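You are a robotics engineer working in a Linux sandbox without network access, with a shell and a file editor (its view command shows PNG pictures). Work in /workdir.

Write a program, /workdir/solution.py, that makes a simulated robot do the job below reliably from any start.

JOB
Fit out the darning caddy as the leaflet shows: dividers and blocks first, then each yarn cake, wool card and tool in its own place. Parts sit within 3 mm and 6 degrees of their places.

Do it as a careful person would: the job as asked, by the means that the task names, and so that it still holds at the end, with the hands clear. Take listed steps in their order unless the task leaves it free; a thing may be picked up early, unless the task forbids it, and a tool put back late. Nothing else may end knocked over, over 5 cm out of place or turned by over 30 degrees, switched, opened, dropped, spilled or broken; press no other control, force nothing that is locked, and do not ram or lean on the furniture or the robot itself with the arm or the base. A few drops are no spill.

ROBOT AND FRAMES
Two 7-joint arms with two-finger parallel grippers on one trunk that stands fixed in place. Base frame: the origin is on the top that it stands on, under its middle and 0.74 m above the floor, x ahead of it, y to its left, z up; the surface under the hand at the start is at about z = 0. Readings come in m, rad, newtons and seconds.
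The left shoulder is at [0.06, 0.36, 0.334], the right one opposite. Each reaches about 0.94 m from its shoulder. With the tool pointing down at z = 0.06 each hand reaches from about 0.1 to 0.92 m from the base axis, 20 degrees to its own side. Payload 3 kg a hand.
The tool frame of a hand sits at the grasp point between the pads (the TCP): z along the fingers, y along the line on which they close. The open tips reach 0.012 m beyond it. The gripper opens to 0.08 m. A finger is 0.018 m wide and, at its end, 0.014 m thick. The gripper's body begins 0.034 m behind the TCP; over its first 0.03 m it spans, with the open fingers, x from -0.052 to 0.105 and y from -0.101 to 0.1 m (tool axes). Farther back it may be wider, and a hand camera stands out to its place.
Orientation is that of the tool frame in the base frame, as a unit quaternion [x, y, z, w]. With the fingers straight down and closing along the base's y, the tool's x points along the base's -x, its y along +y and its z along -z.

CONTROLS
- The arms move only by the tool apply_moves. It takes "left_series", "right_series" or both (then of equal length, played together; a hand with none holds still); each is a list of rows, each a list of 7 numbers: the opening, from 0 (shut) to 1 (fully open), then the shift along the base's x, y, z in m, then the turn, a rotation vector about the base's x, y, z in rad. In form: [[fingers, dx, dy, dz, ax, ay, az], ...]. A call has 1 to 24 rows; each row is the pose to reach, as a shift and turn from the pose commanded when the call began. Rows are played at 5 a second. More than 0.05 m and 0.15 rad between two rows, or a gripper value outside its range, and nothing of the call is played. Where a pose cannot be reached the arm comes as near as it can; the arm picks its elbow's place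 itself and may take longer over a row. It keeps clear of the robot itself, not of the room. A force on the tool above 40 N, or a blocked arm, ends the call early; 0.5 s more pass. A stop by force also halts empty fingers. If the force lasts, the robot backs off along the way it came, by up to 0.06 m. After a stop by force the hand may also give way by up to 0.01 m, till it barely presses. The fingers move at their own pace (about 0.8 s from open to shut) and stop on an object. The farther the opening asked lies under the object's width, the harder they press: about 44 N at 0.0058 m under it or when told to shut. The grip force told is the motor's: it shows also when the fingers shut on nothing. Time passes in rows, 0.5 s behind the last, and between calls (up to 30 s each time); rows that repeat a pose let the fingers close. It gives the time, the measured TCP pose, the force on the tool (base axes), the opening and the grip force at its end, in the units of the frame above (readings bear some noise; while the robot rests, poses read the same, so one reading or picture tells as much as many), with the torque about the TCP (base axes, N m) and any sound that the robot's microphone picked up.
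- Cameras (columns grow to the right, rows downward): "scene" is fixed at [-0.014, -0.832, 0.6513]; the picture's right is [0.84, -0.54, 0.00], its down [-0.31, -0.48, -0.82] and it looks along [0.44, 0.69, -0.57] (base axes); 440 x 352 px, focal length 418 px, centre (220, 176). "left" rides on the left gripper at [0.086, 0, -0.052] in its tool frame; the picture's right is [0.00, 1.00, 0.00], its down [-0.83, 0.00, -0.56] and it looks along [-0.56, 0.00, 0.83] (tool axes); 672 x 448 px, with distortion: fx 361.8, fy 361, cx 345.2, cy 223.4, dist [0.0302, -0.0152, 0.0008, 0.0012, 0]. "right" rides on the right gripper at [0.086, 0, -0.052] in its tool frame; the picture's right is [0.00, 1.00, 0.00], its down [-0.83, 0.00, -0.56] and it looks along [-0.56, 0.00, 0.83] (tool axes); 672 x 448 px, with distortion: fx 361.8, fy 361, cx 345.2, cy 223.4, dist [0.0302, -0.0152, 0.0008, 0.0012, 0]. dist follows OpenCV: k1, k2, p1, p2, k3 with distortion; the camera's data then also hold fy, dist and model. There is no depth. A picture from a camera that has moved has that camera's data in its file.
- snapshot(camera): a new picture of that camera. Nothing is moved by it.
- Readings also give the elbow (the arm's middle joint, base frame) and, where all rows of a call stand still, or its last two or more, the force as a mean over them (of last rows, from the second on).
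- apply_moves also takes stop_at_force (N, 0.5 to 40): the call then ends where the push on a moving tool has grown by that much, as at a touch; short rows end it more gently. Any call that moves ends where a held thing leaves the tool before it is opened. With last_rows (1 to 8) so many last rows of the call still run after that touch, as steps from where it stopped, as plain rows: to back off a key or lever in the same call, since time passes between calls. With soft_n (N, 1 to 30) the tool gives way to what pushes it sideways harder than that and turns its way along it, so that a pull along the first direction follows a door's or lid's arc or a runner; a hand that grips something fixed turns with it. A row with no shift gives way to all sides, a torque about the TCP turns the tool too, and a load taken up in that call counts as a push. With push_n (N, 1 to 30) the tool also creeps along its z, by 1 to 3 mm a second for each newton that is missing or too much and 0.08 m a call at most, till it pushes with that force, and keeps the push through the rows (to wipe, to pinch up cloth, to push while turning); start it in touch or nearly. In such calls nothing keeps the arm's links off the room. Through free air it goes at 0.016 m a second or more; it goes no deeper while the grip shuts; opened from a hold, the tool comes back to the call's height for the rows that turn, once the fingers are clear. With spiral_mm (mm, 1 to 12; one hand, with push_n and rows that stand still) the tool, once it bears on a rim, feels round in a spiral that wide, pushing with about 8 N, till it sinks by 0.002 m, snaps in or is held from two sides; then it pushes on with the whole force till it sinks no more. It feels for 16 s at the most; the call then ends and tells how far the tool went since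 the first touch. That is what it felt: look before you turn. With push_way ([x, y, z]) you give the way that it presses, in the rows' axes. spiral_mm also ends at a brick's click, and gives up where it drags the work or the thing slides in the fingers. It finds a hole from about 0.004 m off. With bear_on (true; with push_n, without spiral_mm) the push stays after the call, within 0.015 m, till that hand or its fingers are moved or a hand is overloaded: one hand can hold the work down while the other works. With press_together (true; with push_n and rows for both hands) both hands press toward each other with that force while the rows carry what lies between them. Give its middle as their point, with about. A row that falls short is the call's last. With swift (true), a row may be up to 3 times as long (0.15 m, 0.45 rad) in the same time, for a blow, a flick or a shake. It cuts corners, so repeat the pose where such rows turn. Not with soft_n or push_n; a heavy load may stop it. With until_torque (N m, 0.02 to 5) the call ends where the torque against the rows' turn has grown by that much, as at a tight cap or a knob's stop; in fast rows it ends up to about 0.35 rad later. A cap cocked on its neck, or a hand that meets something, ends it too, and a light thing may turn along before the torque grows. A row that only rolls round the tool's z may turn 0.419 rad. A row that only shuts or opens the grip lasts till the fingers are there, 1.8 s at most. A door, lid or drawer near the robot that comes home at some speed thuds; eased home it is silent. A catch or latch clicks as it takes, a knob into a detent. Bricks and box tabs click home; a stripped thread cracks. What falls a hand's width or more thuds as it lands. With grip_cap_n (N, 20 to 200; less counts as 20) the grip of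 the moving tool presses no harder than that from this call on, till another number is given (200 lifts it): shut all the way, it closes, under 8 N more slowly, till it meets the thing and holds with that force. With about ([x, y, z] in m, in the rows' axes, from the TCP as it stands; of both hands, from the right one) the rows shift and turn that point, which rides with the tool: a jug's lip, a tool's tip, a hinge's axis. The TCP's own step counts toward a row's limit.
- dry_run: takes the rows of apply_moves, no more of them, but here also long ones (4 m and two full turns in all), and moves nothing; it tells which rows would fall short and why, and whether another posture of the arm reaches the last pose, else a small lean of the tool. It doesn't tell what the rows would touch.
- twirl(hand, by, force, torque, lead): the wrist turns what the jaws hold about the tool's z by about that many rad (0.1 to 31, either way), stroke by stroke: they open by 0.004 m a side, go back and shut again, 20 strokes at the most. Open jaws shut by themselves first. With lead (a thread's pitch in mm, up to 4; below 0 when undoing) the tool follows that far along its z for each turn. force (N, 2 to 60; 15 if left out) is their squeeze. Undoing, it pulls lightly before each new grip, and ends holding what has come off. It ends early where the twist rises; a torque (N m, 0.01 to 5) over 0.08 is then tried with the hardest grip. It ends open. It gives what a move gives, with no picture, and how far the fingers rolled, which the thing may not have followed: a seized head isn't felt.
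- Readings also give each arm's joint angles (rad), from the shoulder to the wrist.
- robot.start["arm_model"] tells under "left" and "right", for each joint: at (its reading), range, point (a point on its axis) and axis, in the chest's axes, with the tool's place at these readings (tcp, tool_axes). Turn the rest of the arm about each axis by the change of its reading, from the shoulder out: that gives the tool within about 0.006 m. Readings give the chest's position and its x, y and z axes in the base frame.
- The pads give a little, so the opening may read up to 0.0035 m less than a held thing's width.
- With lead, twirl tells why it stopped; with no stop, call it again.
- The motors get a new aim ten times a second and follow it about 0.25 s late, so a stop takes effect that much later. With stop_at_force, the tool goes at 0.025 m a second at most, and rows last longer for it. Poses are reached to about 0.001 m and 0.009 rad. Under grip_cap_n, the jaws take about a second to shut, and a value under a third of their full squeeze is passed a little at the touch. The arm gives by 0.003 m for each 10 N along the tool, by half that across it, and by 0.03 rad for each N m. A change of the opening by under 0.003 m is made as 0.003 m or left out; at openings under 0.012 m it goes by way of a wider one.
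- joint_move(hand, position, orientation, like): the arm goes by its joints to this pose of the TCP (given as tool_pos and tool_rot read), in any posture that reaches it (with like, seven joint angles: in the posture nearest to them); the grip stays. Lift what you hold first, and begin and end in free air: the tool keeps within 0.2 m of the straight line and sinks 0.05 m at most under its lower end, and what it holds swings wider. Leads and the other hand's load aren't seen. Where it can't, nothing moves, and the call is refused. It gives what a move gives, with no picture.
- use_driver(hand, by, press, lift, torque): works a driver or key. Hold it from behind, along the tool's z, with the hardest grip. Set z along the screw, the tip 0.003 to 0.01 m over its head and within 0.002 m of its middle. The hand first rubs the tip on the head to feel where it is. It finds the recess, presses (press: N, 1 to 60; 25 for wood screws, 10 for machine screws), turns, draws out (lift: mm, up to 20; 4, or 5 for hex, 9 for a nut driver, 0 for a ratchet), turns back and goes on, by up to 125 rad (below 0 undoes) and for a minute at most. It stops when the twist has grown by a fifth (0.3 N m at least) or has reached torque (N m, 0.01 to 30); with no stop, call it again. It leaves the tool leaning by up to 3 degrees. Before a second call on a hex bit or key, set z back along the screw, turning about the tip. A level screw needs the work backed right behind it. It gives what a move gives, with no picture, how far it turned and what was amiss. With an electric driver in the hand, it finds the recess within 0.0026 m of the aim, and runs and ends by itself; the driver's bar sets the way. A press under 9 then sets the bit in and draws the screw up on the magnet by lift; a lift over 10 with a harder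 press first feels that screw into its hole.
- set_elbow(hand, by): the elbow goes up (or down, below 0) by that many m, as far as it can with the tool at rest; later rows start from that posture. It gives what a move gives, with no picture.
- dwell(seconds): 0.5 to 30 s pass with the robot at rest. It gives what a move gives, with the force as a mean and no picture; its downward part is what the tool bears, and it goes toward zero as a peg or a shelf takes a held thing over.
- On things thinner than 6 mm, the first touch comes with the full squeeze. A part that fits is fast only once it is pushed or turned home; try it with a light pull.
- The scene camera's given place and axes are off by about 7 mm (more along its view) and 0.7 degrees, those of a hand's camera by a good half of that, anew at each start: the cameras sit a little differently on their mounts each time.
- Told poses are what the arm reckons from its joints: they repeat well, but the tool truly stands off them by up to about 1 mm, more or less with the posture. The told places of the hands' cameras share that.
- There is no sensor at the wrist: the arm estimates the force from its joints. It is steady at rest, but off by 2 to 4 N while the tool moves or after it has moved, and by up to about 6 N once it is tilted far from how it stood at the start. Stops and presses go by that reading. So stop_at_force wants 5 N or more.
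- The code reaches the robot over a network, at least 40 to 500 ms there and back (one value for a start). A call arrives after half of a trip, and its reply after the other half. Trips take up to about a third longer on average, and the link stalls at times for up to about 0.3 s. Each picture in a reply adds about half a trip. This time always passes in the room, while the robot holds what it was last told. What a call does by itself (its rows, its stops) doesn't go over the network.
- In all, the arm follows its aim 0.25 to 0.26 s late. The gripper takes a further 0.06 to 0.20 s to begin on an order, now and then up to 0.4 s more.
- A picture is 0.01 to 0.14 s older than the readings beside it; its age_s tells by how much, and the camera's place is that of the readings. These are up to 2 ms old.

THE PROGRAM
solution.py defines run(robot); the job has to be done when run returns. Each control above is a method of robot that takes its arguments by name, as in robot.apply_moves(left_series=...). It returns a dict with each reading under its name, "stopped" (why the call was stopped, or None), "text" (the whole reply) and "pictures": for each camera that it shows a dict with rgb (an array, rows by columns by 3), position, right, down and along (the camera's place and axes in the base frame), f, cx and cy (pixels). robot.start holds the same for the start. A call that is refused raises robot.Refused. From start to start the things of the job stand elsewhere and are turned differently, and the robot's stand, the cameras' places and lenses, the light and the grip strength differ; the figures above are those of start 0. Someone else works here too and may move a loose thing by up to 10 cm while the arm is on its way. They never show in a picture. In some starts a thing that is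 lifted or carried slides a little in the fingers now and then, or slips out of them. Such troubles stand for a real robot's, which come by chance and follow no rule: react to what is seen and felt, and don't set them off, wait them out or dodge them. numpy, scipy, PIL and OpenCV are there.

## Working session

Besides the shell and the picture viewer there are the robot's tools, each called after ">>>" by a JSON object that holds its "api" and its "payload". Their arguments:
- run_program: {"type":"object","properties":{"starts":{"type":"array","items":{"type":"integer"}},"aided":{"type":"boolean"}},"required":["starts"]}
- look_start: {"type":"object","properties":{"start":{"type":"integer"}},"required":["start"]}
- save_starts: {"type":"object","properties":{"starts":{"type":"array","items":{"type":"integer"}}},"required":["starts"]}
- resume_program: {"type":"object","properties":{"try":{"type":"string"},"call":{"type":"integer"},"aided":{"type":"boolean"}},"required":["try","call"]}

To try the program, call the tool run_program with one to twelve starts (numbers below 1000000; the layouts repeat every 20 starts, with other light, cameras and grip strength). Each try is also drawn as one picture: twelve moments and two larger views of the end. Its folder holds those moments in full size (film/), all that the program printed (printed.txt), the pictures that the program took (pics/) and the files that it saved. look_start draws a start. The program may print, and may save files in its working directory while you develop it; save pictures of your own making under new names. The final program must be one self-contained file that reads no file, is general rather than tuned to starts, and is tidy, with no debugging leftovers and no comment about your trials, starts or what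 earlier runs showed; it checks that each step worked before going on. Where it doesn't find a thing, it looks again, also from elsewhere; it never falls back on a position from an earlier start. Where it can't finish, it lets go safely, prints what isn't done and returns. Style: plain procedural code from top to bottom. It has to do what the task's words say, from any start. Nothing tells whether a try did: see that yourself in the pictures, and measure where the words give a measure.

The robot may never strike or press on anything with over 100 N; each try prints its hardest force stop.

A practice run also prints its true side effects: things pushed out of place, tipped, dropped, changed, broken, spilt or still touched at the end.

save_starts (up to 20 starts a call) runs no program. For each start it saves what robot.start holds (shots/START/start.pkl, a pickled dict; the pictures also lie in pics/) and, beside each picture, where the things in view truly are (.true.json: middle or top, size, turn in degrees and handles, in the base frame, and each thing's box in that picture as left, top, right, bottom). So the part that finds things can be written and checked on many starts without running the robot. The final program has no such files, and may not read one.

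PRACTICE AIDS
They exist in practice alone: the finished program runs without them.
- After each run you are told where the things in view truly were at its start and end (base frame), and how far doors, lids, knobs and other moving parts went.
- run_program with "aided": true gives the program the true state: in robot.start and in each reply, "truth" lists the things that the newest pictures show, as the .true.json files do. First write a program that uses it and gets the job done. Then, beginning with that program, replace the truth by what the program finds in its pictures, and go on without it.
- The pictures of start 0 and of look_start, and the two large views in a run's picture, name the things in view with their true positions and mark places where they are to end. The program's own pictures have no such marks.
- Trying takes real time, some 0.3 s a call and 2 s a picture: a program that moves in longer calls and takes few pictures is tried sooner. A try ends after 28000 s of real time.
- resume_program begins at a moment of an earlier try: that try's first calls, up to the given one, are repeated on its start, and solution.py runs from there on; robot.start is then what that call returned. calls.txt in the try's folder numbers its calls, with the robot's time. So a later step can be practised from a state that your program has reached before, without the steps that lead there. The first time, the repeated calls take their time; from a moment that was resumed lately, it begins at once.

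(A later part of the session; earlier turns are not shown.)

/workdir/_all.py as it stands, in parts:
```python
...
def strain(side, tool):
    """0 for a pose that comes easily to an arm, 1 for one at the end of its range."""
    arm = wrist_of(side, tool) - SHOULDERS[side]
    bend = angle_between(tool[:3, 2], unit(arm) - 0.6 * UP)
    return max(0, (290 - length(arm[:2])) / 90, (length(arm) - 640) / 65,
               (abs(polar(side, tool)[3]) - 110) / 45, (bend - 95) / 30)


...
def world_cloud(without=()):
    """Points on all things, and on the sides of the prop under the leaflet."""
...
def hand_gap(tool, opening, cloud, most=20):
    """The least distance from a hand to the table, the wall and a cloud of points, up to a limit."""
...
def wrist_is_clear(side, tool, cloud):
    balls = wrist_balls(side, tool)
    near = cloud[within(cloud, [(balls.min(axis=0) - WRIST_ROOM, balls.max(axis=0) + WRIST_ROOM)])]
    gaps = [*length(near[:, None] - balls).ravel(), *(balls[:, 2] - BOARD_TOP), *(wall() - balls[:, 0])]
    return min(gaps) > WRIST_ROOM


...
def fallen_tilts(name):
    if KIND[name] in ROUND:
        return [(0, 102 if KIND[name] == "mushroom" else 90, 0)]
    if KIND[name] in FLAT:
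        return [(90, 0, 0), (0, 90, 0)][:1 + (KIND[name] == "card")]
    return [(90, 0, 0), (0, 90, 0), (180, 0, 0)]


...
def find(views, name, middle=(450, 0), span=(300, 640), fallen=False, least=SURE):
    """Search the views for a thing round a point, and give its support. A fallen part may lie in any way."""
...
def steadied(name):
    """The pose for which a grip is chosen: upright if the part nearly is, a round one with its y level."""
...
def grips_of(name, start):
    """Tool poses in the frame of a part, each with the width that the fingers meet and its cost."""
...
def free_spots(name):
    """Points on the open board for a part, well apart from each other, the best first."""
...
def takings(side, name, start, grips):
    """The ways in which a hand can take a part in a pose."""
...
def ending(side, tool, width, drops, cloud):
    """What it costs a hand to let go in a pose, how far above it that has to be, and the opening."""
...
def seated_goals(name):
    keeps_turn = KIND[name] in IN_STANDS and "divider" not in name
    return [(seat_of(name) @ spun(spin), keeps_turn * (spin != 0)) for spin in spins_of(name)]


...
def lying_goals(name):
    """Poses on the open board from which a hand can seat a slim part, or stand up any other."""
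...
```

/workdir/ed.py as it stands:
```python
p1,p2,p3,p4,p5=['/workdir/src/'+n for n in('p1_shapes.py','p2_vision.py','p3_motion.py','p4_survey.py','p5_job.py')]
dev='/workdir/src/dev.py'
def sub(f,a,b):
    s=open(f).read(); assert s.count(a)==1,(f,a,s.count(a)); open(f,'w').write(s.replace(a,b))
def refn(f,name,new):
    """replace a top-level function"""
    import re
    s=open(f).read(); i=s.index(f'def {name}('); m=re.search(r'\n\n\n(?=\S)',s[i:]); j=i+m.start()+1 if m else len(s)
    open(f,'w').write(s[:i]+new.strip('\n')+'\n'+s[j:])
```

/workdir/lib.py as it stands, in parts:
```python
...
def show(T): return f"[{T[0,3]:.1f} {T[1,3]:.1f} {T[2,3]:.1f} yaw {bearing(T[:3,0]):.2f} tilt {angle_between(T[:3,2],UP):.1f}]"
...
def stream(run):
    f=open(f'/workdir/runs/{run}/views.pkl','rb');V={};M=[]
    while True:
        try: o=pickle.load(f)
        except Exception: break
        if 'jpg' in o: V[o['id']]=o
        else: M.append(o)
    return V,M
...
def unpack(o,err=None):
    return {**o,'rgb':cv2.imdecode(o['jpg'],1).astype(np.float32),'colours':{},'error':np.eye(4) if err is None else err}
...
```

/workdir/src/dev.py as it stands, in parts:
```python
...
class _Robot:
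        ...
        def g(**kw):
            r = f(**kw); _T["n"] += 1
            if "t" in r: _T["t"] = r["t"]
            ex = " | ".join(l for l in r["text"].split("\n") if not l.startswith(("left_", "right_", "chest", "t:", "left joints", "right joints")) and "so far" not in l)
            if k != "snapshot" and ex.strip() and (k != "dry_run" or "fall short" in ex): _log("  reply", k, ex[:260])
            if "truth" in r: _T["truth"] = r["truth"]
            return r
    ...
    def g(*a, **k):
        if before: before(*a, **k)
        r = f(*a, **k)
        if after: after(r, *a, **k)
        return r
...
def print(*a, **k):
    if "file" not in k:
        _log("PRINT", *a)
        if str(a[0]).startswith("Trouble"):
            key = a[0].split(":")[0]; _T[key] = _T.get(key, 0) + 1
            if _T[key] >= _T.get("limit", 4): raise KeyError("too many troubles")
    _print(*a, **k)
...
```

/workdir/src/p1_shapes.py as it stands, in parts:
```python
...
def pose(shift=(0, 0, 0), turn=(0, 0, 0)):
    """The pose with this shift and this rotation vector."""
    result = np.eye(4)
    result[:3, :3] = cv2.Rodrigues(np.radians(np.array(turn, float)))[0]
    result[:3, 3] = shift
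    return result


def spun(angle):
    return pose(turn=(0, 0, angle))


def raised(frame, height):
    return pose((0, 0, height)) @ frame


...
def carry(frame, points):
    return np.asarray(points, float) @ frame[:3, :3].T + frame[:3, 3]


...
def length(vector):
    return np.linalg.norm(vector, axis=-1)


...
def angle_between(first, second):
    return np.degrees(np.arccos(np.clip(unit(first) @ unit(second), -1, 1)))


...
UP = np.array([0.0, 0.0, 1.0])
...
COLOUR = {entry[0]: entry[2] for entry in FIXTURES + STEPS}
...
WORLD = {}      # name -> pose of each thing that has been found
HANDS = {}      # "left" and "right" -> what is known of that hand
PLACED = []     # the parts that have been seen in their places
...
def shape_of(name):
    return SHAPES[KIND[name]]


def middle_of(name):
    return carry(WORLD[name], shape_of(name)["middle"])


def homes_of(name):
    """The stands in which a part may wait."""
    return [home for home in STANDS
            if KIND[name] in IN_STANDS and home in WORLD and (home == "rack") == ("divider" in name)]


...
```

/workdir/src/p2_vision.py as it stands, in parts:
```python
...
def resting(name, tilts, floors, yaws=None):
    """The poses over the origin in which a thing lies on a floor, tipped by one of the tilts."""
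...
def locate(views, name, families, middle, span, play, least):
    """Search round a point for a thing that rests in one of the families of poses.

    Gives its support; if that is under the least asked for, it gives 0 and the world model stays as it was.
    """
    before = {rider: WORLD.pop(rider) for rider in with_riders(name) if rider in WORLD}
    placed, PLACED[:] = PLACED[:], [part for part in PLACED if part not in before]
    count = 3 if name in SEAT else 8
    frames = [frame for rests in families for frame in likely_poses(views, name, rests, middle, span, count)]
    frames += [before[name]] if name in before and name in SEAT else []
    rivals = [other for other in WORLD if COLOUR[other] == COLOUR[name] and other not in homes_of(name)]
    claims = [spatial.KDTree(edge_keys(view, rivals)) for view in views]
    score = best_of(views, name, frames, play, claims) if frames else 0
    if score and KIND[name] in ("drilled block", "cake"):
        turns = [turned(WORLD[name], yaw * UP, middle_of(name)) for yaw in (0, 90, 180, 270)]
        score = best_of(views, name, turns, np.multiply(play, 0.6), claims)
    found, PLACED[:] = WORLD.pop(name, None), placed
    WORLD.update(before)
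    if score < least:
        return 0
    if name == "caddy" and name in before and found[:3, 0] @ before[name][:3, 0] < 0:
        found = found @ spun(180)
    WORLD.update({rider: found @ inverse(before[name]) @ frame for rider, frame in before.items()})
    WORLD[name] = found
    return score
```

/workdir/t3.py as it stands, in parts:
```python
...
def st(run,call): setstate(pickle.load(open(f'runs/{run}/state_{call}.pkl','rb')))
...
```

```bash
cd /workdir; sed -n 300,560p src/p5_job.py; cat src/dev.py; cat drop.py first5.py; cat t8.py; cat t3.py
```

```text
            knowledge += levers.T @ levers / 6
    return np.sqrt(np.diag(inverse(knowledge))[:5] @ (1, 1, 0.3, 0.3, 0.3))


def post_watcher(robot, view, name):
    """Bring the free hand to where its camera best adds to the view of the hand that holds a part."""
    holder, side = HANDS[view["side"]], OTHER[view["side"]]
    hand, cloud = HANDS[side], world_cloud()
    point = (WORLD[name][:3, 3] + seat_of(name)[:3, 3]) / 2 + 5 * UP
    hands = hand_solids(holder["tool"], holder["opening"], 1.5)
    options = []
    for tool in [hand["aim"], *viewpoints(side, point, 290, (-25, -10)), *viewpoints(side, point, 350, (-25,))]:
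        if strain(side, tool) < 0.6 and arms_gap(side, tool) > 35 and is_free(side, tool, cloud):
            planned = {**view, "side": side, "told": tool @ hand["mount"], "error": np.eye(4),
                       "hands": hands + hand_solids(tool, FULL_OPENING, 1.5, "fingers")}
            cost = doubt([view, planned], name) + 0.1 * doubt([planned], "caddy") + 0.03 * effort(side, tool, cloud)
            options.append((cost * (0.92 if tool is hand["aim"] else 1), tool))
    for _, tool in sorted(options, key=lambda option: option[0])[:10]:
        if tool is hand["aim"] and hand["fingers"] == FULL_OPENING:
            return
        hand["fingers"] = FULL_OPENING
        way = route(side, hand["aim"], tool)
        if min(arms_gap(side, step) for step in way) > 20 and reachable(robot, side, way):
            play(robot, side, way)
            return rest(robot)


def settle(views, name, plays):
    """Fit a part within the first of the plays, or within another one if that suits much better."""
    frame, results = WORLD[name], []
    for play in plays:
        WORLD[name] = frame
        results.append((refine(views, name, play) - 0.08 * bool(results), WORLD[name]))
    WORLD[name] = max(results, key=lambda result: result[0])[1]


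def measure(robot, side, name, *plays):
    """Fit a part and the things that take it to new views of both hands; gives the part's support."""
    views = [take_view(robot, side), take_view(robot, OTHER[side])]
    if in_view(views[1:], "caddy"):
        known = dict(WORLD)
        refine(views[1:], "caddy", (1.8, 1.8, 1, 0.1, 0.1, 0.3))
        blame_view(views[1], "caddy", known)
    settle(views, name, plays)
    plays = {"caddy": (1.5, 1.5, 0.8, 0.15, 0.15, 0.7), name: plays[0]}
    if SEAT[name][0] != "caddy":
        plays[SEAT[name][0]] = (0.5, 0.5, 0.2, 0.2, 0.2, 0.7)
    elif KIND[name] == "short divider":
        plays["long divider"] = (0.3, 0.3, 0.2, 0.5, 0.5, 0.2)
    fit(views, plays, exact=(side,))
    if HANDS[side]["holds"]:
        HANDS[side]["grasp"] = inverse(HANDS[side]["tool"]) @ WORLD[name]
    return support(views, name)


def rim_height(name):
    """How far above its place a part comes to the narrow part of its way in."""
    seat = seat_of(name)
    narrow = max(1.6, part_gap(name, raised(seat, 8)) + 0.6)
    return next(height for height in range(60, 7, -1) if part_gap(name, raised(seat, height)) < narrow) - 1


def line_up(robot, side, name, height):
    """Hold a part right over its place, at a height."""
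    for _ in range(4):
        shift_hand(robot, side, raised(seat_of(name), height) @ inverse(WORLD[name]))
        if measure(robot, side, name, TRACKING_PLAY, *SLIDING_PLAYS[:2]) < 0.4 * SURE:
            raise RuntimeError(f"the {name} is not to be seen in the fingers")
        offsets = foot_offsets(name)
        if np.abs(offsets[:, :2]).max() < FINE[KIND[name]] and np.ptp(offsets[:, 2]) < 1.5:
            return


def wiggle(robot, side, name, size):
    """Feel round in growing circles, with the push that the hand has."""
    aim, foot = HANDS[side]["aim"], WORLD[name][:3, 3]
    twist = 0 if KIND[name] in ROUND else np.degrees(0.7 * size / shape_of(name)["half"][0])
    play(robot, side, [pose(size * share * heading(67 * step))
                       @ turned(aim, twist * share * np.sin(0.45 * step) * UP, foot)
                       for step, share in enumerate([*np.linspace(0.4, 1, 19), 0.5, 0, 0])])


def lower(robot, side, name, height, step, **options):
    glide(robot, side, raised(HANDS[side]["aim"], height - foot_offsets(name)[:, 2].mean()), step, **options)


def enter(robot, side, name, rim):
    """Lower a part that is lined up past the rim of its place; tells whether it was seen to go in."""
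    lower(robot, side, name, rim - 3, 0.8)
    for size in (0, 1.0, 1.6):
        if size:
            wiggle(robot, side, name, size)
        rest(robot, 0.5)
        measure(robot, side, name, TRACKING_PLAY, IN_HAND_PLAY)
        if foot_offsets(name)[:, 2].max() < rim - 1.2:
            return True
    return False


def sink(robot, side, name, height):
    """Lower a part that has gone in to a height over its place; tells whether it got there."""
    for size in (0, 1.0, 1.6):
        if size:
            glide(robot, side, raised(HANDS[side]["aim"], -2), 1)
            wiggle(robot, side, name, size)
            rest(robot, 0.5)
            measure(robot, side, name, TRACKING_PLAY, IN_HAND_PLAY)
        lower(robot, side, name, height, 2, stop_at_force=8)
        if foot_offsets(name)[:, 2].mean() < height + 4.5:
            return True
    return False


def insert(robot, name, plan):
    side, hand = plan["side"], HANDS[plan["side"]]
    goal, rim = seat_of(name, plan["goal"]), rim_height(name)
    travel(robot, side, raised(goal, rim + 22) @ inverse(hand["grasp"]))
    rest(robot)
    view = take_view(robot, side)
    if refine([view], "caddy", (2, 2, 0.3, 0.05, 0.05, 1)) < SURE:
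        raise RuntimeError("the caddy is not where it was")
    post_watcher(robot, view, name)
    for _ in range(3):
        if measure(robot, side, name, *SLIDING_PLAYS) < 0.5 * SURE:
            raise RuntimeError(f"the {name} is not to be seen in the fingers")
        glide(robot, side, raised(seat_of(name), rim + 10) @ inverse(hand["grasp"]), 3)
        line_up(robot, side, name, rim + 3)
        if enter(robot, side, name, rim) and sink(robot, side, name, plan["drop"]):
            return
        lower(robot, side, name, rim + 12, 3)
        rest(robot)
    raise RuntimeError(f"the {name} does not go into its place")


def set_down(robot, name, goal):
    side = holder_of(name)
    hand = HANDS[side]
    travel(robot, side, raised(goal @ inverse(hand["grasp"]), 35))
    rest(robot)
    settle([take_view(robot, side)], name, SLIDING_PLAYS)
    hand["grasp"] = inverse(hand["tool"]) @ WORLD[name]
    glide(robot, side, raised(goal @ inverse(hand["grasp"]), 22), 4)
    glide(robot, side, raised(hand["aim"], -26), 1.5, stop_at_force=6)


def let_go(robot, side, opening):
    hand = HANDS[side]
    hand["holds"] = None
    set_fingers(robot, side, opening)
    glide(robot, side, raised(hand["aim"], 25), 5)
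    glide(robot, side, raised(hand["aim"], 30), 15)
    rest(robot)


def in_place(name):
    """Cakes and the mushroom have room to stand off; all else is right once it is down in its place."""
    error = inverse(seat_of(name)) @ WORLD[name]
    middle = shape_of(name)["middle"]
    offset = carry(error, middle) - middle
    roomy = KIND[name] in ("cake", "mushroom")
    return (length(offset[:2]) < (2.4 if roomy else 4.5) and offset[2] < 2.8
            and length(turn_of(error)) < (5 if roomy else 8))


# ---------------------------------------------------------------- the job

def move_part(robot, name):
    """Take a part, unless it is held already, and bring it to its place or stand it up on the board."""
    if not holder_of(name):
        MISSES.append(choose_plan(robot, name))
        take(robot, name, MISSES[-1])
    plan = HANDS[holder_of(name)]["plan"]
    if plan["final"]:
        insert(robot, name, plan)
    else:
        set_down(robot, name, plan["goal"])
    let_go(robot, plan["side"], plan["release"])
    if plan["final"]:
        WORLD[name] = seat_of(name)
        if measure(robot, plan["side"], name, SEATED_PLAY) < 0.6 * SURE:
            raise RuntimeError(f"the {name} is not to be seen in its place")
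        if in_place(name):
            PLACED.append(name)
    elif not confirm(robot, name):
        raise RuntimeError(f"the {name} is not to be seen where it was put down")


def back_off(robot):
    """Lift both hands clear of whatever they are near; empty fingers that are shut open a little first."""
    for side, hand in HANDS.items():
        if not hand["holds"] and hand["fingers"] == 0:
            set_fingers(robot, side, max(hand["opening"] + 6, 12.5))
        if hand["aim"][2, 3] < 170:
            glide(robot, side, raised(hand["aim"], 55), 6)


def put_back(robot, name):
    """Return a held part to where it was taken from."""
    plan = HANDS[holder_of(name)]["plan"]
    set_down(robot, name, plan["start"])
    let_go(robot, plan["side"], plan["opening"])


def fit_part(robot, name):
    """Work on one part until it has been seen in its place; tells whether that came about."""
    trouble = name not in WORLD
    for attempt in range(8):
        try:
            if trouble:
                back_off(robot)
                if holder_of(name) and attempt % 3 == 0:
                    put_back(robot, name)
                if not look_again(robot, name):
                    raise RuntimeError(f"the {name} is not to be found")
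            trouble = False
            move_part(robot, name)
        except (RuntimeError, robot.Refused) as error:
            print(f"Trouble with the {name}: {error}.")
            trouble = True
        if name in PLACED:
            return True
    return False


def withdraw(robot):
    """Let go of what is still held, and take both hands out of the way."""
    back_off(robot)
    for side, hand in HANDS.items():
        if hand["holds"]:
            put_back(robot, hand["holds"])
    for side in sorted(HANDS, key=lambda side: -HANDS[side]["tool"][1, 3] * OUTWARD[side]):
        travel(robot, side, parking(side))


def run(robot):
    for state in (WORLD, PLACED, MISSES):
        state.clear()
    HANDS.update({side: {"holds": None, "fix": np.eye(4), "gains": np.ones(3)} for side in OTHER})
    note(robot.start)
    for side, hand in HANDS.items():
        hand.update(aim=hand["tool"], fingers=FULL_OPENING,
                    mount=inverse(hand["tool"]) @ told_camera(robot.start["pictures"][side]))
    try:
        survey(robot)
        for name in SEAT:
            if not fit_part(robot, name):
                break
        withdraw(robot)
    except (RuntimeError, robot.Refused) as error:
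        print(f"Stopped: {error}.")
    missing = [name for name in SEAT if name not in PLACED]
    print(f"Not done: {', '.join(missing)}." if missing else "All parts are in their places.")


# ================= development wrapper
import pickle as _pk, time as _time, traceback as _tb, os as _os
_T = {"t": 0, "n": 0, "f": open("trace.txt", "w"), "views": [], "last": None, "v": 0}
def _log(*a):
    print(f"[{_T['n']} {_T['t']:.0f}s]", *a, file=_T["f"], flush=True)
def _show(T): return f"[{T[0,3]:.1f} {T[1,3]:.1f} {T[2,3]:.1f} yaw {bearing(T[:3,0]):.1f} tilt {angle_between(T[:3,2],UP):.1f}]"
def _r(a, n=1): return np.round(np.asarray(a, float), n).tolist()
class _Robot:
    def __init__(s, r): s._r = r; s.start = r.start; s.Refused = r.Refused
    def __getattr__(s, k):
        f = getattr(s._r, k)
        def g(**kw):
            r = f(**kw); _T["n"] += 1
            if "t" in r: _T["t"] = r["t"]
            ex = " | ".join(l for l in r["text"].split("\n") if not l.startswith(("left_", "right_", "chest", "t:", "left joints", "right joints")) and "so far" not in l)
            if k != "snapshot" and ex.strip() and (k != "dry_run" or "fall short" in ex): _log("  reply", k, ex[:260])
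            if "truth" in r: _T["truth"] = r["truth"]
            return r
        return g
def _wrap(name, before=None, after=None):
    f = globals()[name]
    def g(*a, **k):
        if before: before(*a, **k)
        r = f(*a, **k)
        if after: after(r, *a, **k)
        return r
    globals()[name] = g
def _state():
    return dict(MISSES=list(MISSES), WORLD=dict(WORLD), HANDS={s: dict(h) for s, h in HANDS.items()}, PLACED=list(PLACED))
_take_view = take_view
def take_view(robot, side):
    v = _take_view(robot, side); v["id"] = _T["v"]; _T["v"] += 1; v["call"] = _T["n"]; _T["views"].append(v)
    _T["views"] = _T["views"][-(22 if _T["v"] < 23 else 3):]
    _pk.dump({**{k: v[k] for k in ("side", "lens", "told", "hands", "id", "call")}, "jpg": cv2.imencode(".jpg", v["rgb"].round().astype(np.uint8), [1, 98, cv2.IMWRITE_JPEG_SAMPLING_FACTOR, cv2.IMWRITE_JPEG_SAMPLING_FACTOR_444])[1], "before": _state()}, _T["vf"])
    return v
def _mark(tag, ids=None):
    vs = [v for v in _T["views"] if ids is None or v["id"] in ids]
    _pk.dump({"tag": tag, "ids": ids, "errors": {v["id"]: v["error"] for v in vs}, "call": _T["n"], **_state()}, _T["vf"]); _T["vf"].flush()
_T["vf"] = open("views.pkl", "wb")
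def _a_measure(r, robot, side, name, *a, **k):
    o = foot_offsets(name); h = HANDS[side]; ids = [_T["v"] - 2, _T["v"] - 1]
    _log(f"  meas v{ids[0]} s={r:.2f} dx={o[:,0].mean():.2f} dy={_r(o[[0,3],1],2)} z={_r(o[[0,3],2])} tilt={tilt_of(name):.1f} F={_r(h['force'])} lag={_r(h['tool'][:3,3]-h['aim'][:3,3])} op={h['opening']:.1f} cad={_r(WORLD['caddy'][:3,3])},{bearing(WORLD['caddy'][:3,0]):.2f}" + (f" gr={_r(inverse(h['grasp'])[:3,3])}" if h["holds"] else ""))
    _mark("measure " + name, ids)
_wrap("measure", after=_a_measure)
_wrap("choose_plan", after=lambda p, robot, name: _log("PLAN", name, _show(WORLD[name]), p["side"], f"cost {p['cost']:.1f} open {p['opening']} rel {p['release']} drop {p['drop']} final {p['final']} grip {_r(p['grip'][:3,3])} pitch {angle_between(p['grip'][:3,2],-UP):.0f} take {_r(polar(p['side'], steadied(name) @ p['grip']),0)} leave {_r(polar(p['side'], p['goal'] @ p['grip']),0)}"))
_wrap("find", after=lambda r, views, name, *a, **k: _log("  find", name, bool(r), _show(WORLD[name]) if r else "", f"{support(views, name):.2f}" if r else "", "v", views[0].get("id") if views else None, len(views)))
_wrap("still_there", after=lambda r, view, name: (_log("  still", name, r, _show(WORLD[name]), f"v{view['id']} s={support([view], name):.2f}"), _mark("still " + name, [view["id"]])))
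_wrap("survey", after=lambda r, robot: (_mark("survey"), _log("fix", [_r([*h["fix"][:3, 3], *turn_of(h["fix"])], 2) for h in HANDS.values()], _show(WORLD["caddy"]))))
_wrap("take", after=lambda r, robot, name, plan: _log("  took op", HANDS[plan["side"]]["opening"]))
_wrap("wiggle", before=lambda robot, side, name, size: _log("  wiggle", size))
_wrap("sink", after=lambda r, robot, side, name, height: _log("  sunk", r, height, _r(foot_offsets(name)[:, 2].mean()), "F", _r(HANDS[side]["force"])))
_wrap("rim_height", after=lambda r, name: _log("  rim", r))
_wrap("post_watcher", after=lambda r, robot, view, name: _log("  watcher", _r(HANDS[OTHER[view["side"]]]["tool"][:3, 3], 0), _r(polar(OTHER[view["side"]], HANDS[OTHER[view["side"]]]["tool"])[3:], 0)))
_wrap("fit_part", before=lambda robot, name: (_pk.dump(_state(), open(f"state_{_T['n']}.pkl", "wb")), _log("PART", name)), after=lambda r, robot, name: _log("DONE" if r else "FAILED", name, f"cpu {_time.process_time():.0f}"))
_settle = settle
def settle(views, name, plays):
    f = WORLD[name]; _settle(views, name, plays); d = inverse(f) @ WORLD[name]
    if plays == SLIDING_PLAYS: _log(f"  grasp v{views[0]['id']} s={support(views, name):.2f} moved {_r(d[:3,3])} {_r(turn_of(d))}")
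    if len(views) == 1: _mark("grasp " + name, [views[0]["id"]])
_print = print
def print(*a, **k):
    if "file" not in k:
        _log("PRINT", *a)
        if str(a[0]).startswith("Trouble"):
            key = a[0].split(":")[0]; _T[key] = _T.get(key, 0) + 1
            if _T[key] >= _T.get("limit", 4): raise KeyError("too many troubles")
    _print(*a, **k)
_run = run
def run(robot):
    try:
        _run(_Robot(robot))
    except Exception:
        _log(_tb.format_exc()); _print(_tb.format_exc()[-300:])
    _mark("end"); _log("END cpu", round(_time.process_time()), "MB", __import__("resource").getrusage(0).ru_maxrss // 1024)

def _truth_near(name):
    ts = [t for t in _T.get("truth", []) if isinstance(t, dict) and KIND[name].split()[-1] in t["name"].replace("hook", "tool").replace("pick", "tool")]
    if not ts or name not in WORLD: return ""
    t = min(ts, key=lambda t: length(1000 * np.array(t["centre"]) - middle_of(name)))
    return f"truth d={_r(1000 * np.array(t['centre']) - middle_of(name), 0)} tilt {t['tilt']}"
_wrap("look_again", after=lambda r, robot, name: (_log("NOTE", name, r, _r(middle_of(name), 0) if r else "", f"tilt {tilt_of(name):.0f}" if r else "", _truth_near(name)), _pk.dump(_state(), open(f"state_{_T['n']}.pkl", "wb"))))

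_wrap("confirm", after=lambda r, robot, name: (_log("NOTE confirm", r, _r(middle_of(name), 0) if r else "", f"tilt {tilt_of(name):.0f}" if r else "", _truth_near(name)), _pk.dump(_state(), open(f"state_{_T['n']}.pkl", "wb"))))
_T["limit"] = 5
_D = {"done": set(), "rng": None}
_insert = insert
def insert(robot, name, plan):
    if _D["rng"] is None: _D["rng"] = np.random.default_rng(int(abs(HANDS["left"]["fix"][0, 3]) * 1e4))
    rng = _D["rng"]
    if name not in _D["done"] and rng.random() < _T.get("share", 0.6):
        side = plan["side"]; hand = HANDS[side]
        way = route(side, hand["aim"], raised(seat_of(name, plan["goal"]), 52) @ inverse(hand["grasp"]))
        make_way(robot, side, way)
        k = int(rng.integers(2, 8)) if rng.random() < 0.6 else int(rng.integers(4, max(5, len(way) - 4)))
        _D["done"].add(name); _log("NOTE drop at row", k, "of", len(way), _r(way[k][:3, 3], 0))
        play(robot, side, way[:max(1, k - 1)])
        hand["fingers"] = min(80, hand["width"] + 8); hand["holds"] = None
        play(robot, side, way[max(1, k - 1):k + 3]); rest(robot); hand["fingers"] = 0
        raise RuntimeError(f"the {name} was dropped for a test")
    _D["done"].add(name)
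    _insert(robot, name, plan)
_T["share"] = 0.9
_fit_part = fit_part
def fit_part(robot, name):
    return "cake" not in name and _fit_part(robot, name)
from t3 import *
from t9 import views_at
import t9
def views_at(run,call,first,n):
    V,M=stream(run); st(run,call)
    return [unpack(V[i]) for i in range(first,first+n)]
n='left short divider'
vs=views_at('023_start39',347,62,8); del WORLD[n]
t=time.time(); print(find(vs,n,fallen=True),show(WORLD[n]),time.time()-t)
vs=views_at('023_start40',203,41,8); del WORLD[n]
t=time.time(); print(find(vs,n,middle_of('rack'),(60,60)),show(WORLD[n]),show(WORLD['right short divider']),time.time()-t)
vs=views_at('022_start40',186,32,6); del WORLD[n]
t=time.time(); print(find(vs,n,fallen=True),show(WORLD[n]),time.time()-t)
vs=views_at('022_start21',816,172,6); n='pink card'
t=time.time(); print(find(vs,n,fallen=True),show(WORLD[n]),time.time()-t); chain(n)
st('023_start21',428); n='right short divider'; WORLD[n]=pose((298.1,133.1,11))@spun(125.8)@pose(turn=(90,0,0)) if WORLD[n][2,1]>0 else pose((298.1,133.1,11))@spun(125.8)@pose(turn=(-90,0,0)); chain(n)
from lib import *
def top(name,n=2):
    t=time.time()
    for k,plans in enumerate(rounds_of_plans(name)):
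        print(name,show(WORLD[name]),'round',k,len(plans),round(time.time()-t,1))
        first=plans[:1]
        for _ in range(n):
            if not plans: break
            p=plans[0]; print('  ',p['side'],round(p['cost'],1),p['width'],p['opening'],p['release'],p['drop'],p['grip'][:3,3].round(),round(angle_between(p['grip'][:3,2],-UP)),polar(p['side'],p['start']@p['grip']).round(),polar(p['side'],p['goal']@p['grip']).round(),show(p['goal']))
            plans=[o for o in plans if o['side']!=p['side'] or not alike(o['grip'],p['grip'])]
        if first: return first[0]
def chain(name,n=1):
    for _ in range(3):
        p=top(name,n)
        if not p or p['final']: return
        WORLD[name]=p['goal'] if p['goal'][2,2]<.9 else pose((*p['goal'][:2,3],9))
def st(run,call): setstate(pickle.load(open(f'runs/{run}/state_{call}.pkl','rb')))
def last(run,k=-1): setstate(pickle.load(open(sorted(glob.glob(f'runs/{run}/state_*.pkl'),key=lambda f:int(f.split('_')[-1][:-4]))[k],'rb')))
if __name__=='__main__':
    st('022_start40',231); chain('left short divider')
    st('022_start36',180); chain('right short divider')
    st('022_start35',876); chain('blue card')
    st('021_start43',372); chain('mushroom')
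    last('021_start54',5); chain('yellow cake')
```

```bash
cd /workdir; python3 - <<'E'
from ed import *
sub(p2,'''    rivals = [other for other in WORLD if COLOUR[other] == COLOUR[name] and other not in homes_of(name)]
''','''    rivals = [other for other in WORLD if other not in homes_of(name)
              and (COLOUR[other] == COLOUR[name] or other in ("board", "basket", "leaflet"))]
''')
E
cat > t8.py <<'E'
from t3 import *
def views_at(run,call,first,n):
    V,M=stream(run); st(run,call)
    return [unpack(V[i]) for i in range(first,first+n)]
n='left short divider'
vs=views_at('023_start39',347,62,8); del WORLD[n]
t=time.time(); print(find(vs,n,fallen=True),show(WORLD[n]),time.time()-t)
vs=views_at('022_start40',186,36,6); del WORLD[n]
t=time.time(); print(find(vs,n,fallen=True),show(WORLD[n]),time.time()-t)
E
python3 t8.py; python3 tr.py runs/022_start40 runs/023_start39 | cut -c1-330 | head -70
```

```text
0.7789066906023367 [210.8 156.3 11.0 yaw -29.86 tilt 90.0] 27.561341524124146
0.7760603142127164 [304.8 170.9 22.2 yaw 98.97 tilt 51.9] 26.69353723526001Traceback (most recent call last):
  File "/workdir/tr.py", line 5, in <module>
    L=open(f'runs/{run}/trace.txt').read().split('\n'); print('==',run)
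      ~~~~^^^^^^^^^^^^^^^^^^^^^^^^^
FileNotFoundError: [Errno 2] No such file or directory: 'runs/runs/022_start40/trace.txt'
```

```bash
cd /workdir; python3 tr.py 022_start40 | cut -c1-260 | head -30; cat tr.py; grep -n "NOTE" runs/022_start40/trace.txt | cut -c1-200
```

```text
== 022_start40
   find basket True [358.3 534.8 -0.0 yaw 0.1 tilt 0.0] 0.35 v 0 6
58 long divider | L c1.5 67 140s NOTE drop at row 4 of 15 [391.0, 158.0, 142.0] 
   [69 heard: thud]
   
   !70 the long divider was dropped for a test.
   <long divider True [377.8 211.1 12.9 yaw -89.7 tilt 0.2] 0.84> 92 182s NOTE long divider True [378.0, 211.0, 39.0] tilt 0 truth d=[0.0, -1.0, 0.0] tilt 0 R c1.6 50/2.0 33/0.8 33/1.3 33/0.5 27/0.8 -0/0.4
136 left short divider | R c2.0 147 259s NOTE drop at row 6 of 18 [331.0, 129.0, 147.0] 
   !150 the left short divider was dropped for a test.
   <left short divider True [346.5 210.4 12.6 yaw -86.7 tilt 0.4] 0.52> <left short divider True [425.6 -106.7 27.7 yaw 89.2 tilt 7.5] 0.82> <left short divider True [423.5 -71.6 46.4 yaw -90.0 tilt 23.2] 0.46> 186 344s NOTE left short divider True [414.0, -72
   !194 the fingers did not close on the left short divider.
   <left short divider True [300.6 184.4 12.7 yaw -79.5 tilt 3.5] 0.51> <left short divider True [305.0 171.1 22.5 yaw 99.0 tilt 51.9] 0.78> <left short divider True [305.9 170.8 24.7 yaw 98.7 tilt 57.2] 0.82> 231 444s NOTE left short divider True [327.0, 174.
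   !231 neither hand can take the left short divider as it lies.
   <left short divider True [344.6 210.4 13.0 yaw -84.4 tilt 2.3] 0.55> <left short divider True [305.0 170.9 22.3 yaw 99.1 tilt 52.5] 0.78> <left short divider True [305.9 170.7 24.5 yaw 98.7 tilt 57.2] 0.82> 269 548s NOTE left short divider True [327.0, 174.
   !269 neither hand can take the left short divider as it lies.
   <left short divider True [299.7 194.1 12.7 yaw -79.8 tilt 1.6] 0.51> <left short divider True [425.6 -106.4 27.6 yaw 88.9 tilt 9.5] 0.83> <left short divider True [423.4 -76.8 46.4 yaw -90.0 tilt 28.5] 0.47> 302 633s NOTE left short divider True [411.0, -77
   !311 the fingers did not close on the left short divider.
   311 654s END cpu 174.578225299
import sys,re
"""short digest of traces"""
ALL='-a' in sys.argv
for run in [a for a in sys.argv[1:] if a!='-a']:
    L=open(f'runs/{run}/trace.txt').read().split('\n'); print('==',run)
    cur=None
    def flush():
        if cur:
            t=' '.join(cur['ev']); n=sum('/' in e and e[0] in '-0123456789' for e in cur['ev'])
            if ALL or n>6 or any(k in t for k in('!','W','<','REGR','STILL','[','(s','tilt','END')): print(cur['head'],'|',t)
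    for l in L:
        m=re.match(r'\[(\d+) (\d+)s\] +(.*)',l)
        if not m: 
            if 'Error' in l and not l.startswith((' ','RuntimeError','KeyError: \'too')): print(l[:150])
            continue
        n,t,s=m.groups()
        if s.startswith('PART'): flush(); cur={'head':f'{n} {s[5:]}','ev':[]}
        elif cur is None:
            if s.startswith('find') and ('False' in s or float(re.search(r'\] ([\d.]+) v',s).group(1))<0.36): print('  ',s[:90])
            if s.startswith(('PRINT','reply')): print('  ',s[:150])
        elif s.startswith('PLAN'):
            g=re.search(r'tilt ([\d.]+)\] (\w+) cost ([\d.]+).*drop (\d+) final (\w+).*pitch (\d+)',s).groups(); cur['ev'].append(f"{g[1][0].upper()} c{g[2]}"+(f" p{g[5]}" if g[5]!='0' else '')+(f" d{g[3]}" if g[3]!='0' else '')+(f" tilt{g[0]}" if float(g[0])>6 else '')+('' if g[4]=='True' else ' REGRASP'))
        elif s.startswith('meas'):
            g=re.search(r's=([\d.]+) dx=([-\d.]+) dy=\[([-\d.]+), ([-\d.]+)\] z=\[([-\d.]+), ([-\d.]+)\]',s).groups(); v=list(map(float,g))
            cur['ev'].append(f"{(v[4]+v[5])/2:.0f}/{max(abs(v[1]),abs(v[2]),abs(v[3])):.1f}"+(f"(s{v[0]})" if v[0]<0.25 else ''))
        elif s.startswith('wiggle'): cur['ev'].append('W')
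        elif s.startswith('grasp'):
            g=re.search(r's=([\d.]+) moved (\[.*?\]) (\[.*?\])',s).groups(); a,b=eval(g[1]),eval(g[2])
            if max(map(abs,a))>4 or max(map(abs,b))>4 or float(g[0])<0.3: cur['ev'].append(f"G{a}{b}s{g[0]}".replace(' ',''))
        elif s.startswith('still'):
            if 'False' in s or float(s.split('s=')[-1])<0.36: cur['ev'].append('STILL?'+s.split('s=')[-1])
        elif s.startswith('find'): cur['ev'].append('<'+s[5:80].split(' v ')[0]+'>')
        elif s.startswith('PRINT'): cur['ev'].append(f'\n   !{n} '+s[6:].split(': ')[-1]+'\n  ')
        elif s.startswith('reply') and 'dry_run' not in s and 'as much as was asked' not in s: cur['ev'].append(f'\n   [{n} '+s[18:170]+']\n  ')
        elif s.startswith(('END','NOTE')): cur['ev'].append(f'{n} {t}s {s[:100]}')
    flush()
30:[67 140s] NOTE drop at row 4 of 15 [391.0, 158.0, 142.0]
34:[92 182s] NOTE long divider True [378.0, 211.0, 39.0] tilt 0 truth d=[0.0, -1.0, 0.0] tilt 0
55:[147 259s] NOTE drop at row 6 of 18 [331.0, 129.0, 147.0]
60:[186 344s] NOTE left short divider True [414.0, -72.0, 69.0] tilt 23 truth d=[-59.0, -8.0, -26.0] tilt 0
67:[231 444s] NOTE left short divider True [327.0, 174.0, 38.0] tilt 57 truth d=[-1.0, 0.0, 1.0] tilt 58
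72:[269 548s] NOTE left short divider True [327.0, 174.0, 38.0] tilt 57 truth d=[-1.0, 0.0, 1.0] tilt 58
77:[302 633s] NOTE left short divider True [411.0, -77.0, 68.0] tilt 29 truth d=[-56.0, -3.0, -25.0] tilt 0
```

```bash
cd /workdir; cat > t8.py <<'E'
from t3 import *
st('023_start21',428); n='right short divider'
print(show(WORLD[n]), PLACED)
WORLD[n]=pose((298.1,133.1,11))@spun(125.8)@pose(turn=(90,0,0)) if WORLD[n][2,1]>0 else pose((298.1,133.1,11))@spun(125.8)@pose(turn=(-90,0,0))
print(show(WORLD[n]), show(WORLD['caddy']))
start=steadied(n); g=grips_of(n,start); print(len(g))
for s in HANDS: print(s,len(list(takings(s,n,start,g))))
t=time.time(); goals=lying_goals(n); print(len(goals),time.time()-t)
cloud=world_cloud([n])
ends=seated_goals(n)
for side in HANDS:
  for grip,w,c in g:
    e=min(ending(side,end@grip,w,(0,8),cloud)[0] for end,_ in ends)
    if e<np.inf: print(side,grip[:3,3].round(),w,round(e,1))
E
python3 t8.py
```

```text
[298.1 133.1 11.0 yaw 125.80 tilt 87.0] ['long divider', 'left short divider']
[298.1 133.1 11.0 yaw 125.80 tilt 90.0] [306.0 -30.7 9.8 yaw 0.03 tilt 0.1]
239
left 38
right 37
0 3.723201036453247
left [-0. 15. 42.] 25 0.3
left [-0. 15. 42.] 25 0.3
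left [-0. 15. 42.] 25 2.6
right [-0. 15. 42.] 25 0.1
right [-0. 15. 42.] 25 0.4
right [-0. 15. 42.] 25 0.7
right [-0. 15. 42.] 25 2.4
right [-0. 15. 42.] 25 3.2
```

```bash
cd /workdir; cat > t8.py <<'E'
from t3 import *
st('023_start21',428); n='right short divider'
WORLD[n]=pose((298.1,133.1,11))@spun(125.8)@pose(turn=(90,0,0)) if WORLD[n][2,1]>0 else pose((298.1,133.1,11))@spun(125.8)@pose(turn=(-90,0,0))
name=n
cloud, spots, goals = world_cloud([name]), free_spots(name), []
print(np.round(spots))
ends=seated_goals(n)
rests = resting(name, fallen_tilts(name)[:1], [0], [0])
for lying in [rest @ spun(spin) for rest in rests for spin in (0, 180)]:
    grips = [option for spot in spots[:1] for option in grips_of(name, pose(spot) @ lying)]
    useful = {side: [(grip, width, cost) for grip, width, cost in grips if any(ending(side, end @ grip, width, (0, 8), cloud)[0] < 6 for end, _ in ends)] for side in HANDS}
    print(show(lying),len(grips),{s:[(g[:3,3].round().tolist(),round(angle_between(g[:3,2],-UP))) for g,w,c in u] for s,u in useful.items()})
    for spot in spots[:3]:
      for yaw in range(0,360,60):
        goal = pose(spot) @ spun(yaw) @ lying
        for side in HANDS:
          for grip,w,c in useful[side]:
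            t=goal@grip
            print(spot.round(),yaw,side,'strain %.2f'%strain(side,t),wrist_is_clear(side,t,cloud),'own %.2f'%hand_gap(t,w+7,carry(goal,shape_of(n)['cloud'])),'gap %.1f'%hand_gap(t,w+7,cloud,8))
      break
    break
E
python3 t8.py | head -60
```

```text
[[ 244.  134.    9.]
 [ 469.  314.    9.]
 [ 394.  284.    9.]
 [ 469.  -31.    9.]
 [ 244. -421.    9.]]
[0.0 25.0 2.0 yaw 0.00 tilt 90.0] 239 {'left': [([0.0, 15.0, 42.0], 35), ([0.0, 15.0, 42.0], 40), ([0.0, 15.0, 42.0], 45)], 'right': [([0.0, 15.0, 42.0], 35), ([0.0, 15.0, 42.0], 40), ([0.0, 15.0, 42.0], 45), ([0.0, 15.0, 42.0], 50), ([0.0, 15.0, 42.0], 55)]}
[244. 134.   9.] 0 left strain 1.38 True own -50.57 gap -50.6
[244. 134.   9.] 0 left strain 1.38 True own -42.24 gap -42.2
[244. 134.   9.] 0 left strain 1.38 True own -33.56 gap -33.6
[244. 134.   9.] 0 right strain 0.00 False own -50.57 gap -50.6
[244. 134.   9.] 0 right strain 0.00 False own -42.24 gap -42.2
[244. 134.   9.] 0 right strain 0.00 False own -33.56 gap -33.6
[244. 134.   9.] 0 right strain 0.00 False own -24.61 gap -24.6
[244. 134.   9.] 0 right strain 0.00 True own -15.46 gap -17.8
[244. 134.   9.] 60 left strain 0.23 True own -50.57 gap -50.6
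[244. 134.   9.] 60 left strain 0.12 True own -42.24 gap -42.2
[244. 134.   9.] 60 left strain 0.12 True own -33.56 gap -33.6
[244. 134.   9.] 60 right strain 0.00 False own -50.57 gap -50.6
[244. 134.   9.] 60 right strain 0.00 False own -42.24 gap -42.2
[244. 134.   9.] 60 right strain 0.00 True own -33.56 gap -33.6
[244. 134.   9.] 60 right strain 0.00 True own -24.61 gap -24.6
[244. 134.   9.] 60 right strain 0.00 True own -15.46 gap -15.5
[244. 134.   9.] 120 left strain 0.00 True own -50.57 gap -50.6
[244. 134.   9.] 120 left strain 0.04 True own -42.24 gap -42.2
[244. 134.   9.] 120 left strain 0.15 True own -33.56 gap -33.6
[244. 134.   9.] 120 right strain 0.21 True own -50.57 gap -50.6
[244. 134.   9.] 120 right strain 0.06 True own -42.24 gap -42.2
[244. 134.   9.] 120 right strain 0.00 True own -33.56 gap -33.6
[244. 134.   9.] 120 right strain 0.00 True own -24.61 gap -24.6
[244. 134.   9.] 120 right strain 0.00 True own -15.46 gap -15.5
[244. 134.   9.] 180 left strain 2.09 True own -50.57 gap -50.6
[244. 134.   9.] 180 left strain 2.05 True own -42.24 gap -42.2
[244. 134.   9.] 180 left strain 2.01 True own -33.56 gap -33.6
[244. 134.   9.] 180 right strain 1.00 True own -50.57 gap -50.6
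[244. 134.   9.] 180 right strain 1.00 True own -42.24 gap -42.2
[244. 134.   9.] 180 right strain 1.00 True own -33.56 gap -33.6
[244. 134.   9.] 180 right strain 1.00 True own -24.61 gap -24.6
[244. 134.   9.] 180 right strain 1.00 True own -15.46 gap -17.3
[244. 134.   9.] 240 left strain 2.46 False own -50.57 gap -50.6
[244. 134.   9.] 240 left strain 2.41 True own -42.24 gap -42.2
[244. 134.   9.] 240 left strain 2.34 True own -33.56 gap -33.6
[244. 134.   9.] 240 right strain 0.81 True own -50.57 gap -50.6
[244. 134.   9.] 240 right strain 0.81 True own -42.24 gap -42.2
[244. 134.   9.] 240 right strain 0.81 True own -33.56 gap -33.6
[244. 134.   9.] 240 right strain 0.81 True own -15.61 gap -15.6
[244. 134.   9.] 240 right strain 0.81 True own -6.46 gap -6.5
[244. 134.   9.] 300 left strain 0.56 True own -50.57 gap -50.6
[244. 134.   9.] 300 left strain 0.64 True own -42.24 gap -42.2
[244. 134.   9.] 300 left strain 0.71 True own -33.56 gap -33.6
[244. 134.   9.] 300 right strain 0.00 False own -50.57 gap -50.6
[244. 134.   9.] 300 right strain 0.00 True own -42.24 gap -42.2
[244. 134.   9.] 300 right strain 0.00 True own -33.56 gap -33.6
[244. 134.   9.] 300 right strain 0.00 True own -15.61 gap -15.6
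[244. 134.   9.] 300 right strain 0.00 True own -6.46 gap -6.5
```

```bash
cd /workdir; grep PLAN runs/023_start21/trace.txt | cut -c1-330; cat > t8.py <<'E'
from t3 import *
st('023_start21',428); n='right short divider'
name=n
cloud, spots, goals = world_cloud([name]), free_spots(name), []
ends=seated_goals(n)
lying = resting(name, fallen_tilts(name)[:1], [0], [0])[0]
grips = grips_of(name, pose(spots[0]) @ lying)
for g,w,c in grips:
    a=angle_between(g[:3,2],-UP)
    if w==25 and a<50 and g[1,3]<8:
      for k,(end,_) in enumerate(ends):
        t=end@g
        print(g[:3,3].round(),round(a),'camhigh' if (lying@g)[2,0]>0 else 'camlow',k,'strain L %.2f R %.2f'%(strain('left',t),strain('right',t)),wrist_is_clear('right',t,cloud),'gap %.1f %.1f'%(hand_gap(t,w+4,cloud,8),hand_gap(raised(t,8),w+4,cloud,8)), 'lying gap %.1f'%hand_gap(pose(spots[0])@lying@g,w+7,np.zeros((0,3))))
for o in WORLD: 
    if length(middle_of(o)-middle_of('caddy'))<260: print(o,middle_of(o).round())
E
python3 t8.py | head -60
```

```text
[62 143s] PLAN long divider [327.9 259.7 12.8 yaw -90.0 tilt 0.2] right cost 1.7 open 28.0 rel 18.0 drop 0 final True grip [0.0, 0.0, 42.0] pitch 0 take [675.0, 67.0, 55.0, -22.0, 0.0, 0.0] leave [410.0, 53.0, 60.0, -8.0, -0.0, 0.0]
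[106 221s] PLAN long divider [324.4 261.3 12.8 yaw -90.0 tilt 1.6] right cost 2.6 open 64.0 rel 54.0 drop 0 final True grip [0.0, 0.0, 47.0] pitch 0 take [675.0, 67.0, 60.0, -112.0, 0.0, 0.0] leave [410.0, 53.0, 65.0, 82.0, 0.0, 0.0]
[143 337s] PLAN left short divider [289.9 258.4 13.0 yaw 90.2 tilt 0.1] right cost 2.2 open 49.0 rel 39.0 drop 0 final True grip [0.0, 0.0, 47.0] pitch 0 take [660.0, 70.0, 60.0, 66.0, 0.0, 0.0] leave [434.0, 56.0, 64.0, -11.0, -0.0, 0.0]
[203 520s] PLAN left short divider [306.5 186.7 24.5 yaw 65.1 tilt 93.8] right cost 5.1 open 49.0 rel 39.0 drop 0 final False grip [-0.0, 14.0, 41.1] pitch 105 take [599.0, 62.0, 36.0, 47.0, -10.0, 11.0] leave [502.0, 76.0, 25.0, -91.0, 0.0, 15.0]
[268 709s] PLAN left short divider [219.3 148.0 10.4 yaw -60.3 tilt 85.5] right cost 2.4 open 49.0 rel 39.0 drop 0 final True grip [0.0, 15.4, 43.2] pitch 55 take [503.0, 76.0, 29.0, -91.0, -0.0, -31.0] leave [447.0, 57.0, 61.0, -12.0, -0.0, 55.0]
[320 878s] PLAN left short divider [219.3 148.1 11.3 yaw -60.3 tilt 90.2] right cost 4.3 open 49.0 rel 39.0 drop 0 final True grip [-0.0, 15.5, 42.0] pitch 60 take [503.0, 76.0, 27.0, -91.0, -0.0, -30.0] leave [447.0, 57.0, 59.0, -12.0, -0.0, 60.0]
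[373 971s] PLAN right short divider [251.8 258.1 13.2 yaw 90.2 tilt 0.4] right cost 1.8 open 28.0 rel 18.0 drop 0 final True grip [-17.0, 0.0, 32.0] pitch 0 take [631.0, 72.0, 45.0, -27.0, 0.0, 0.0] leave [398.0, 49.0, 50.0, 86.0, 0.0, 0.0]
caddy [306. -31.  29.]
board [334. -31.   5.]
tool stand [ 295. -271.   23.]
slotted block [445.  62.  31.]
drilled block [ 454. -124.   31.]
red cake [425. 149.  33.]
pink card [ 423. -220.   44.]
crochet hook [ 295. -205.   59.]
needle case [ 295. -249.   50.]
long divider [306. -31.  43.]
left short divider [306.  -0.  42.]
right short divider [318. 148.  12.]
```

```bash
cd /workdir; python3 tr.py 023_start21 | cut -c1-700 | tail -12
```

```text
   [382 heard: thud]
   
   !383 the right short divider was dropped for a test.
   <right short divider True [293.7 248.1 12.8 yaw 87.2 tilt 1.0] 0.59> <right short divider True [298.0 132.7 11.4 yaw 125.8 tilt 87.5] 0.93> <right short divider True [298.1 133.1 11.0 yaw 125.8 tilt 87.0] 0.96> 428 1113s NOTE right short divider True [318.0, 148.0, 12.0] tilt 87 truth d=[1.0, 0.0, -1.0] tilt 90 
   !428 neither hand can take the right short divider as it lies.
   <right short divider True [295.4 248.7 13.1 yaw 90.3 tilt 2.4] 0.58> <right short divider True [298.0 132.6 11.0 yaw 125.8 tilt 86.9] 0.94> <right short divider True [298.3 133.1 11.6 yaw 125.7 tilt 89.1] 0.95> 470 1247s NOTE right short divider True [319.0, 148.0, 12.0] tilt 89 truth d=[0.0, 0.0, -1.0] tilt 90 
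   !470 neither hand can take the right short divider as it lies.
   <right short divider True [293.9 248.5 13.0 yaw 87.2 tilt 0.8] 0.60> <right short divider True [298.1 132.6 11.0 yaw 125.8 tilt 88.4] 0.95> <right short divider True [298.1 133.0 11.4 yaw 125.8 tilt 87.8] 0.96> 512 1382s NOTE right short divider True [318.0, 148.0, 12.0] tilt 88 truth d=[1.0, 0.0, -1.0] tilt 90 
   !512 neither hand can take the right short divider as it lies.
   <right short divider True [293.9 247.9 13.1 yaw 87.3 tilt 0.5] 0.60> <right short divider True [298.2 132.5 11.2 yaw 125.7 tilt 89.8] 0.93> <right short divider True [298.2 133.1 11.4 yaw 125.8 tilt 88.4] 0.95> 554 1516s NOTE right short divider True [319.0, 148.0, 12.0] tilt 88 truth d=[0.0, 0.0, -1.0] tilt 90 
   !554 neither hand can take the right short divider as it lies.
   554 1516s END cpu 541.517726149
```

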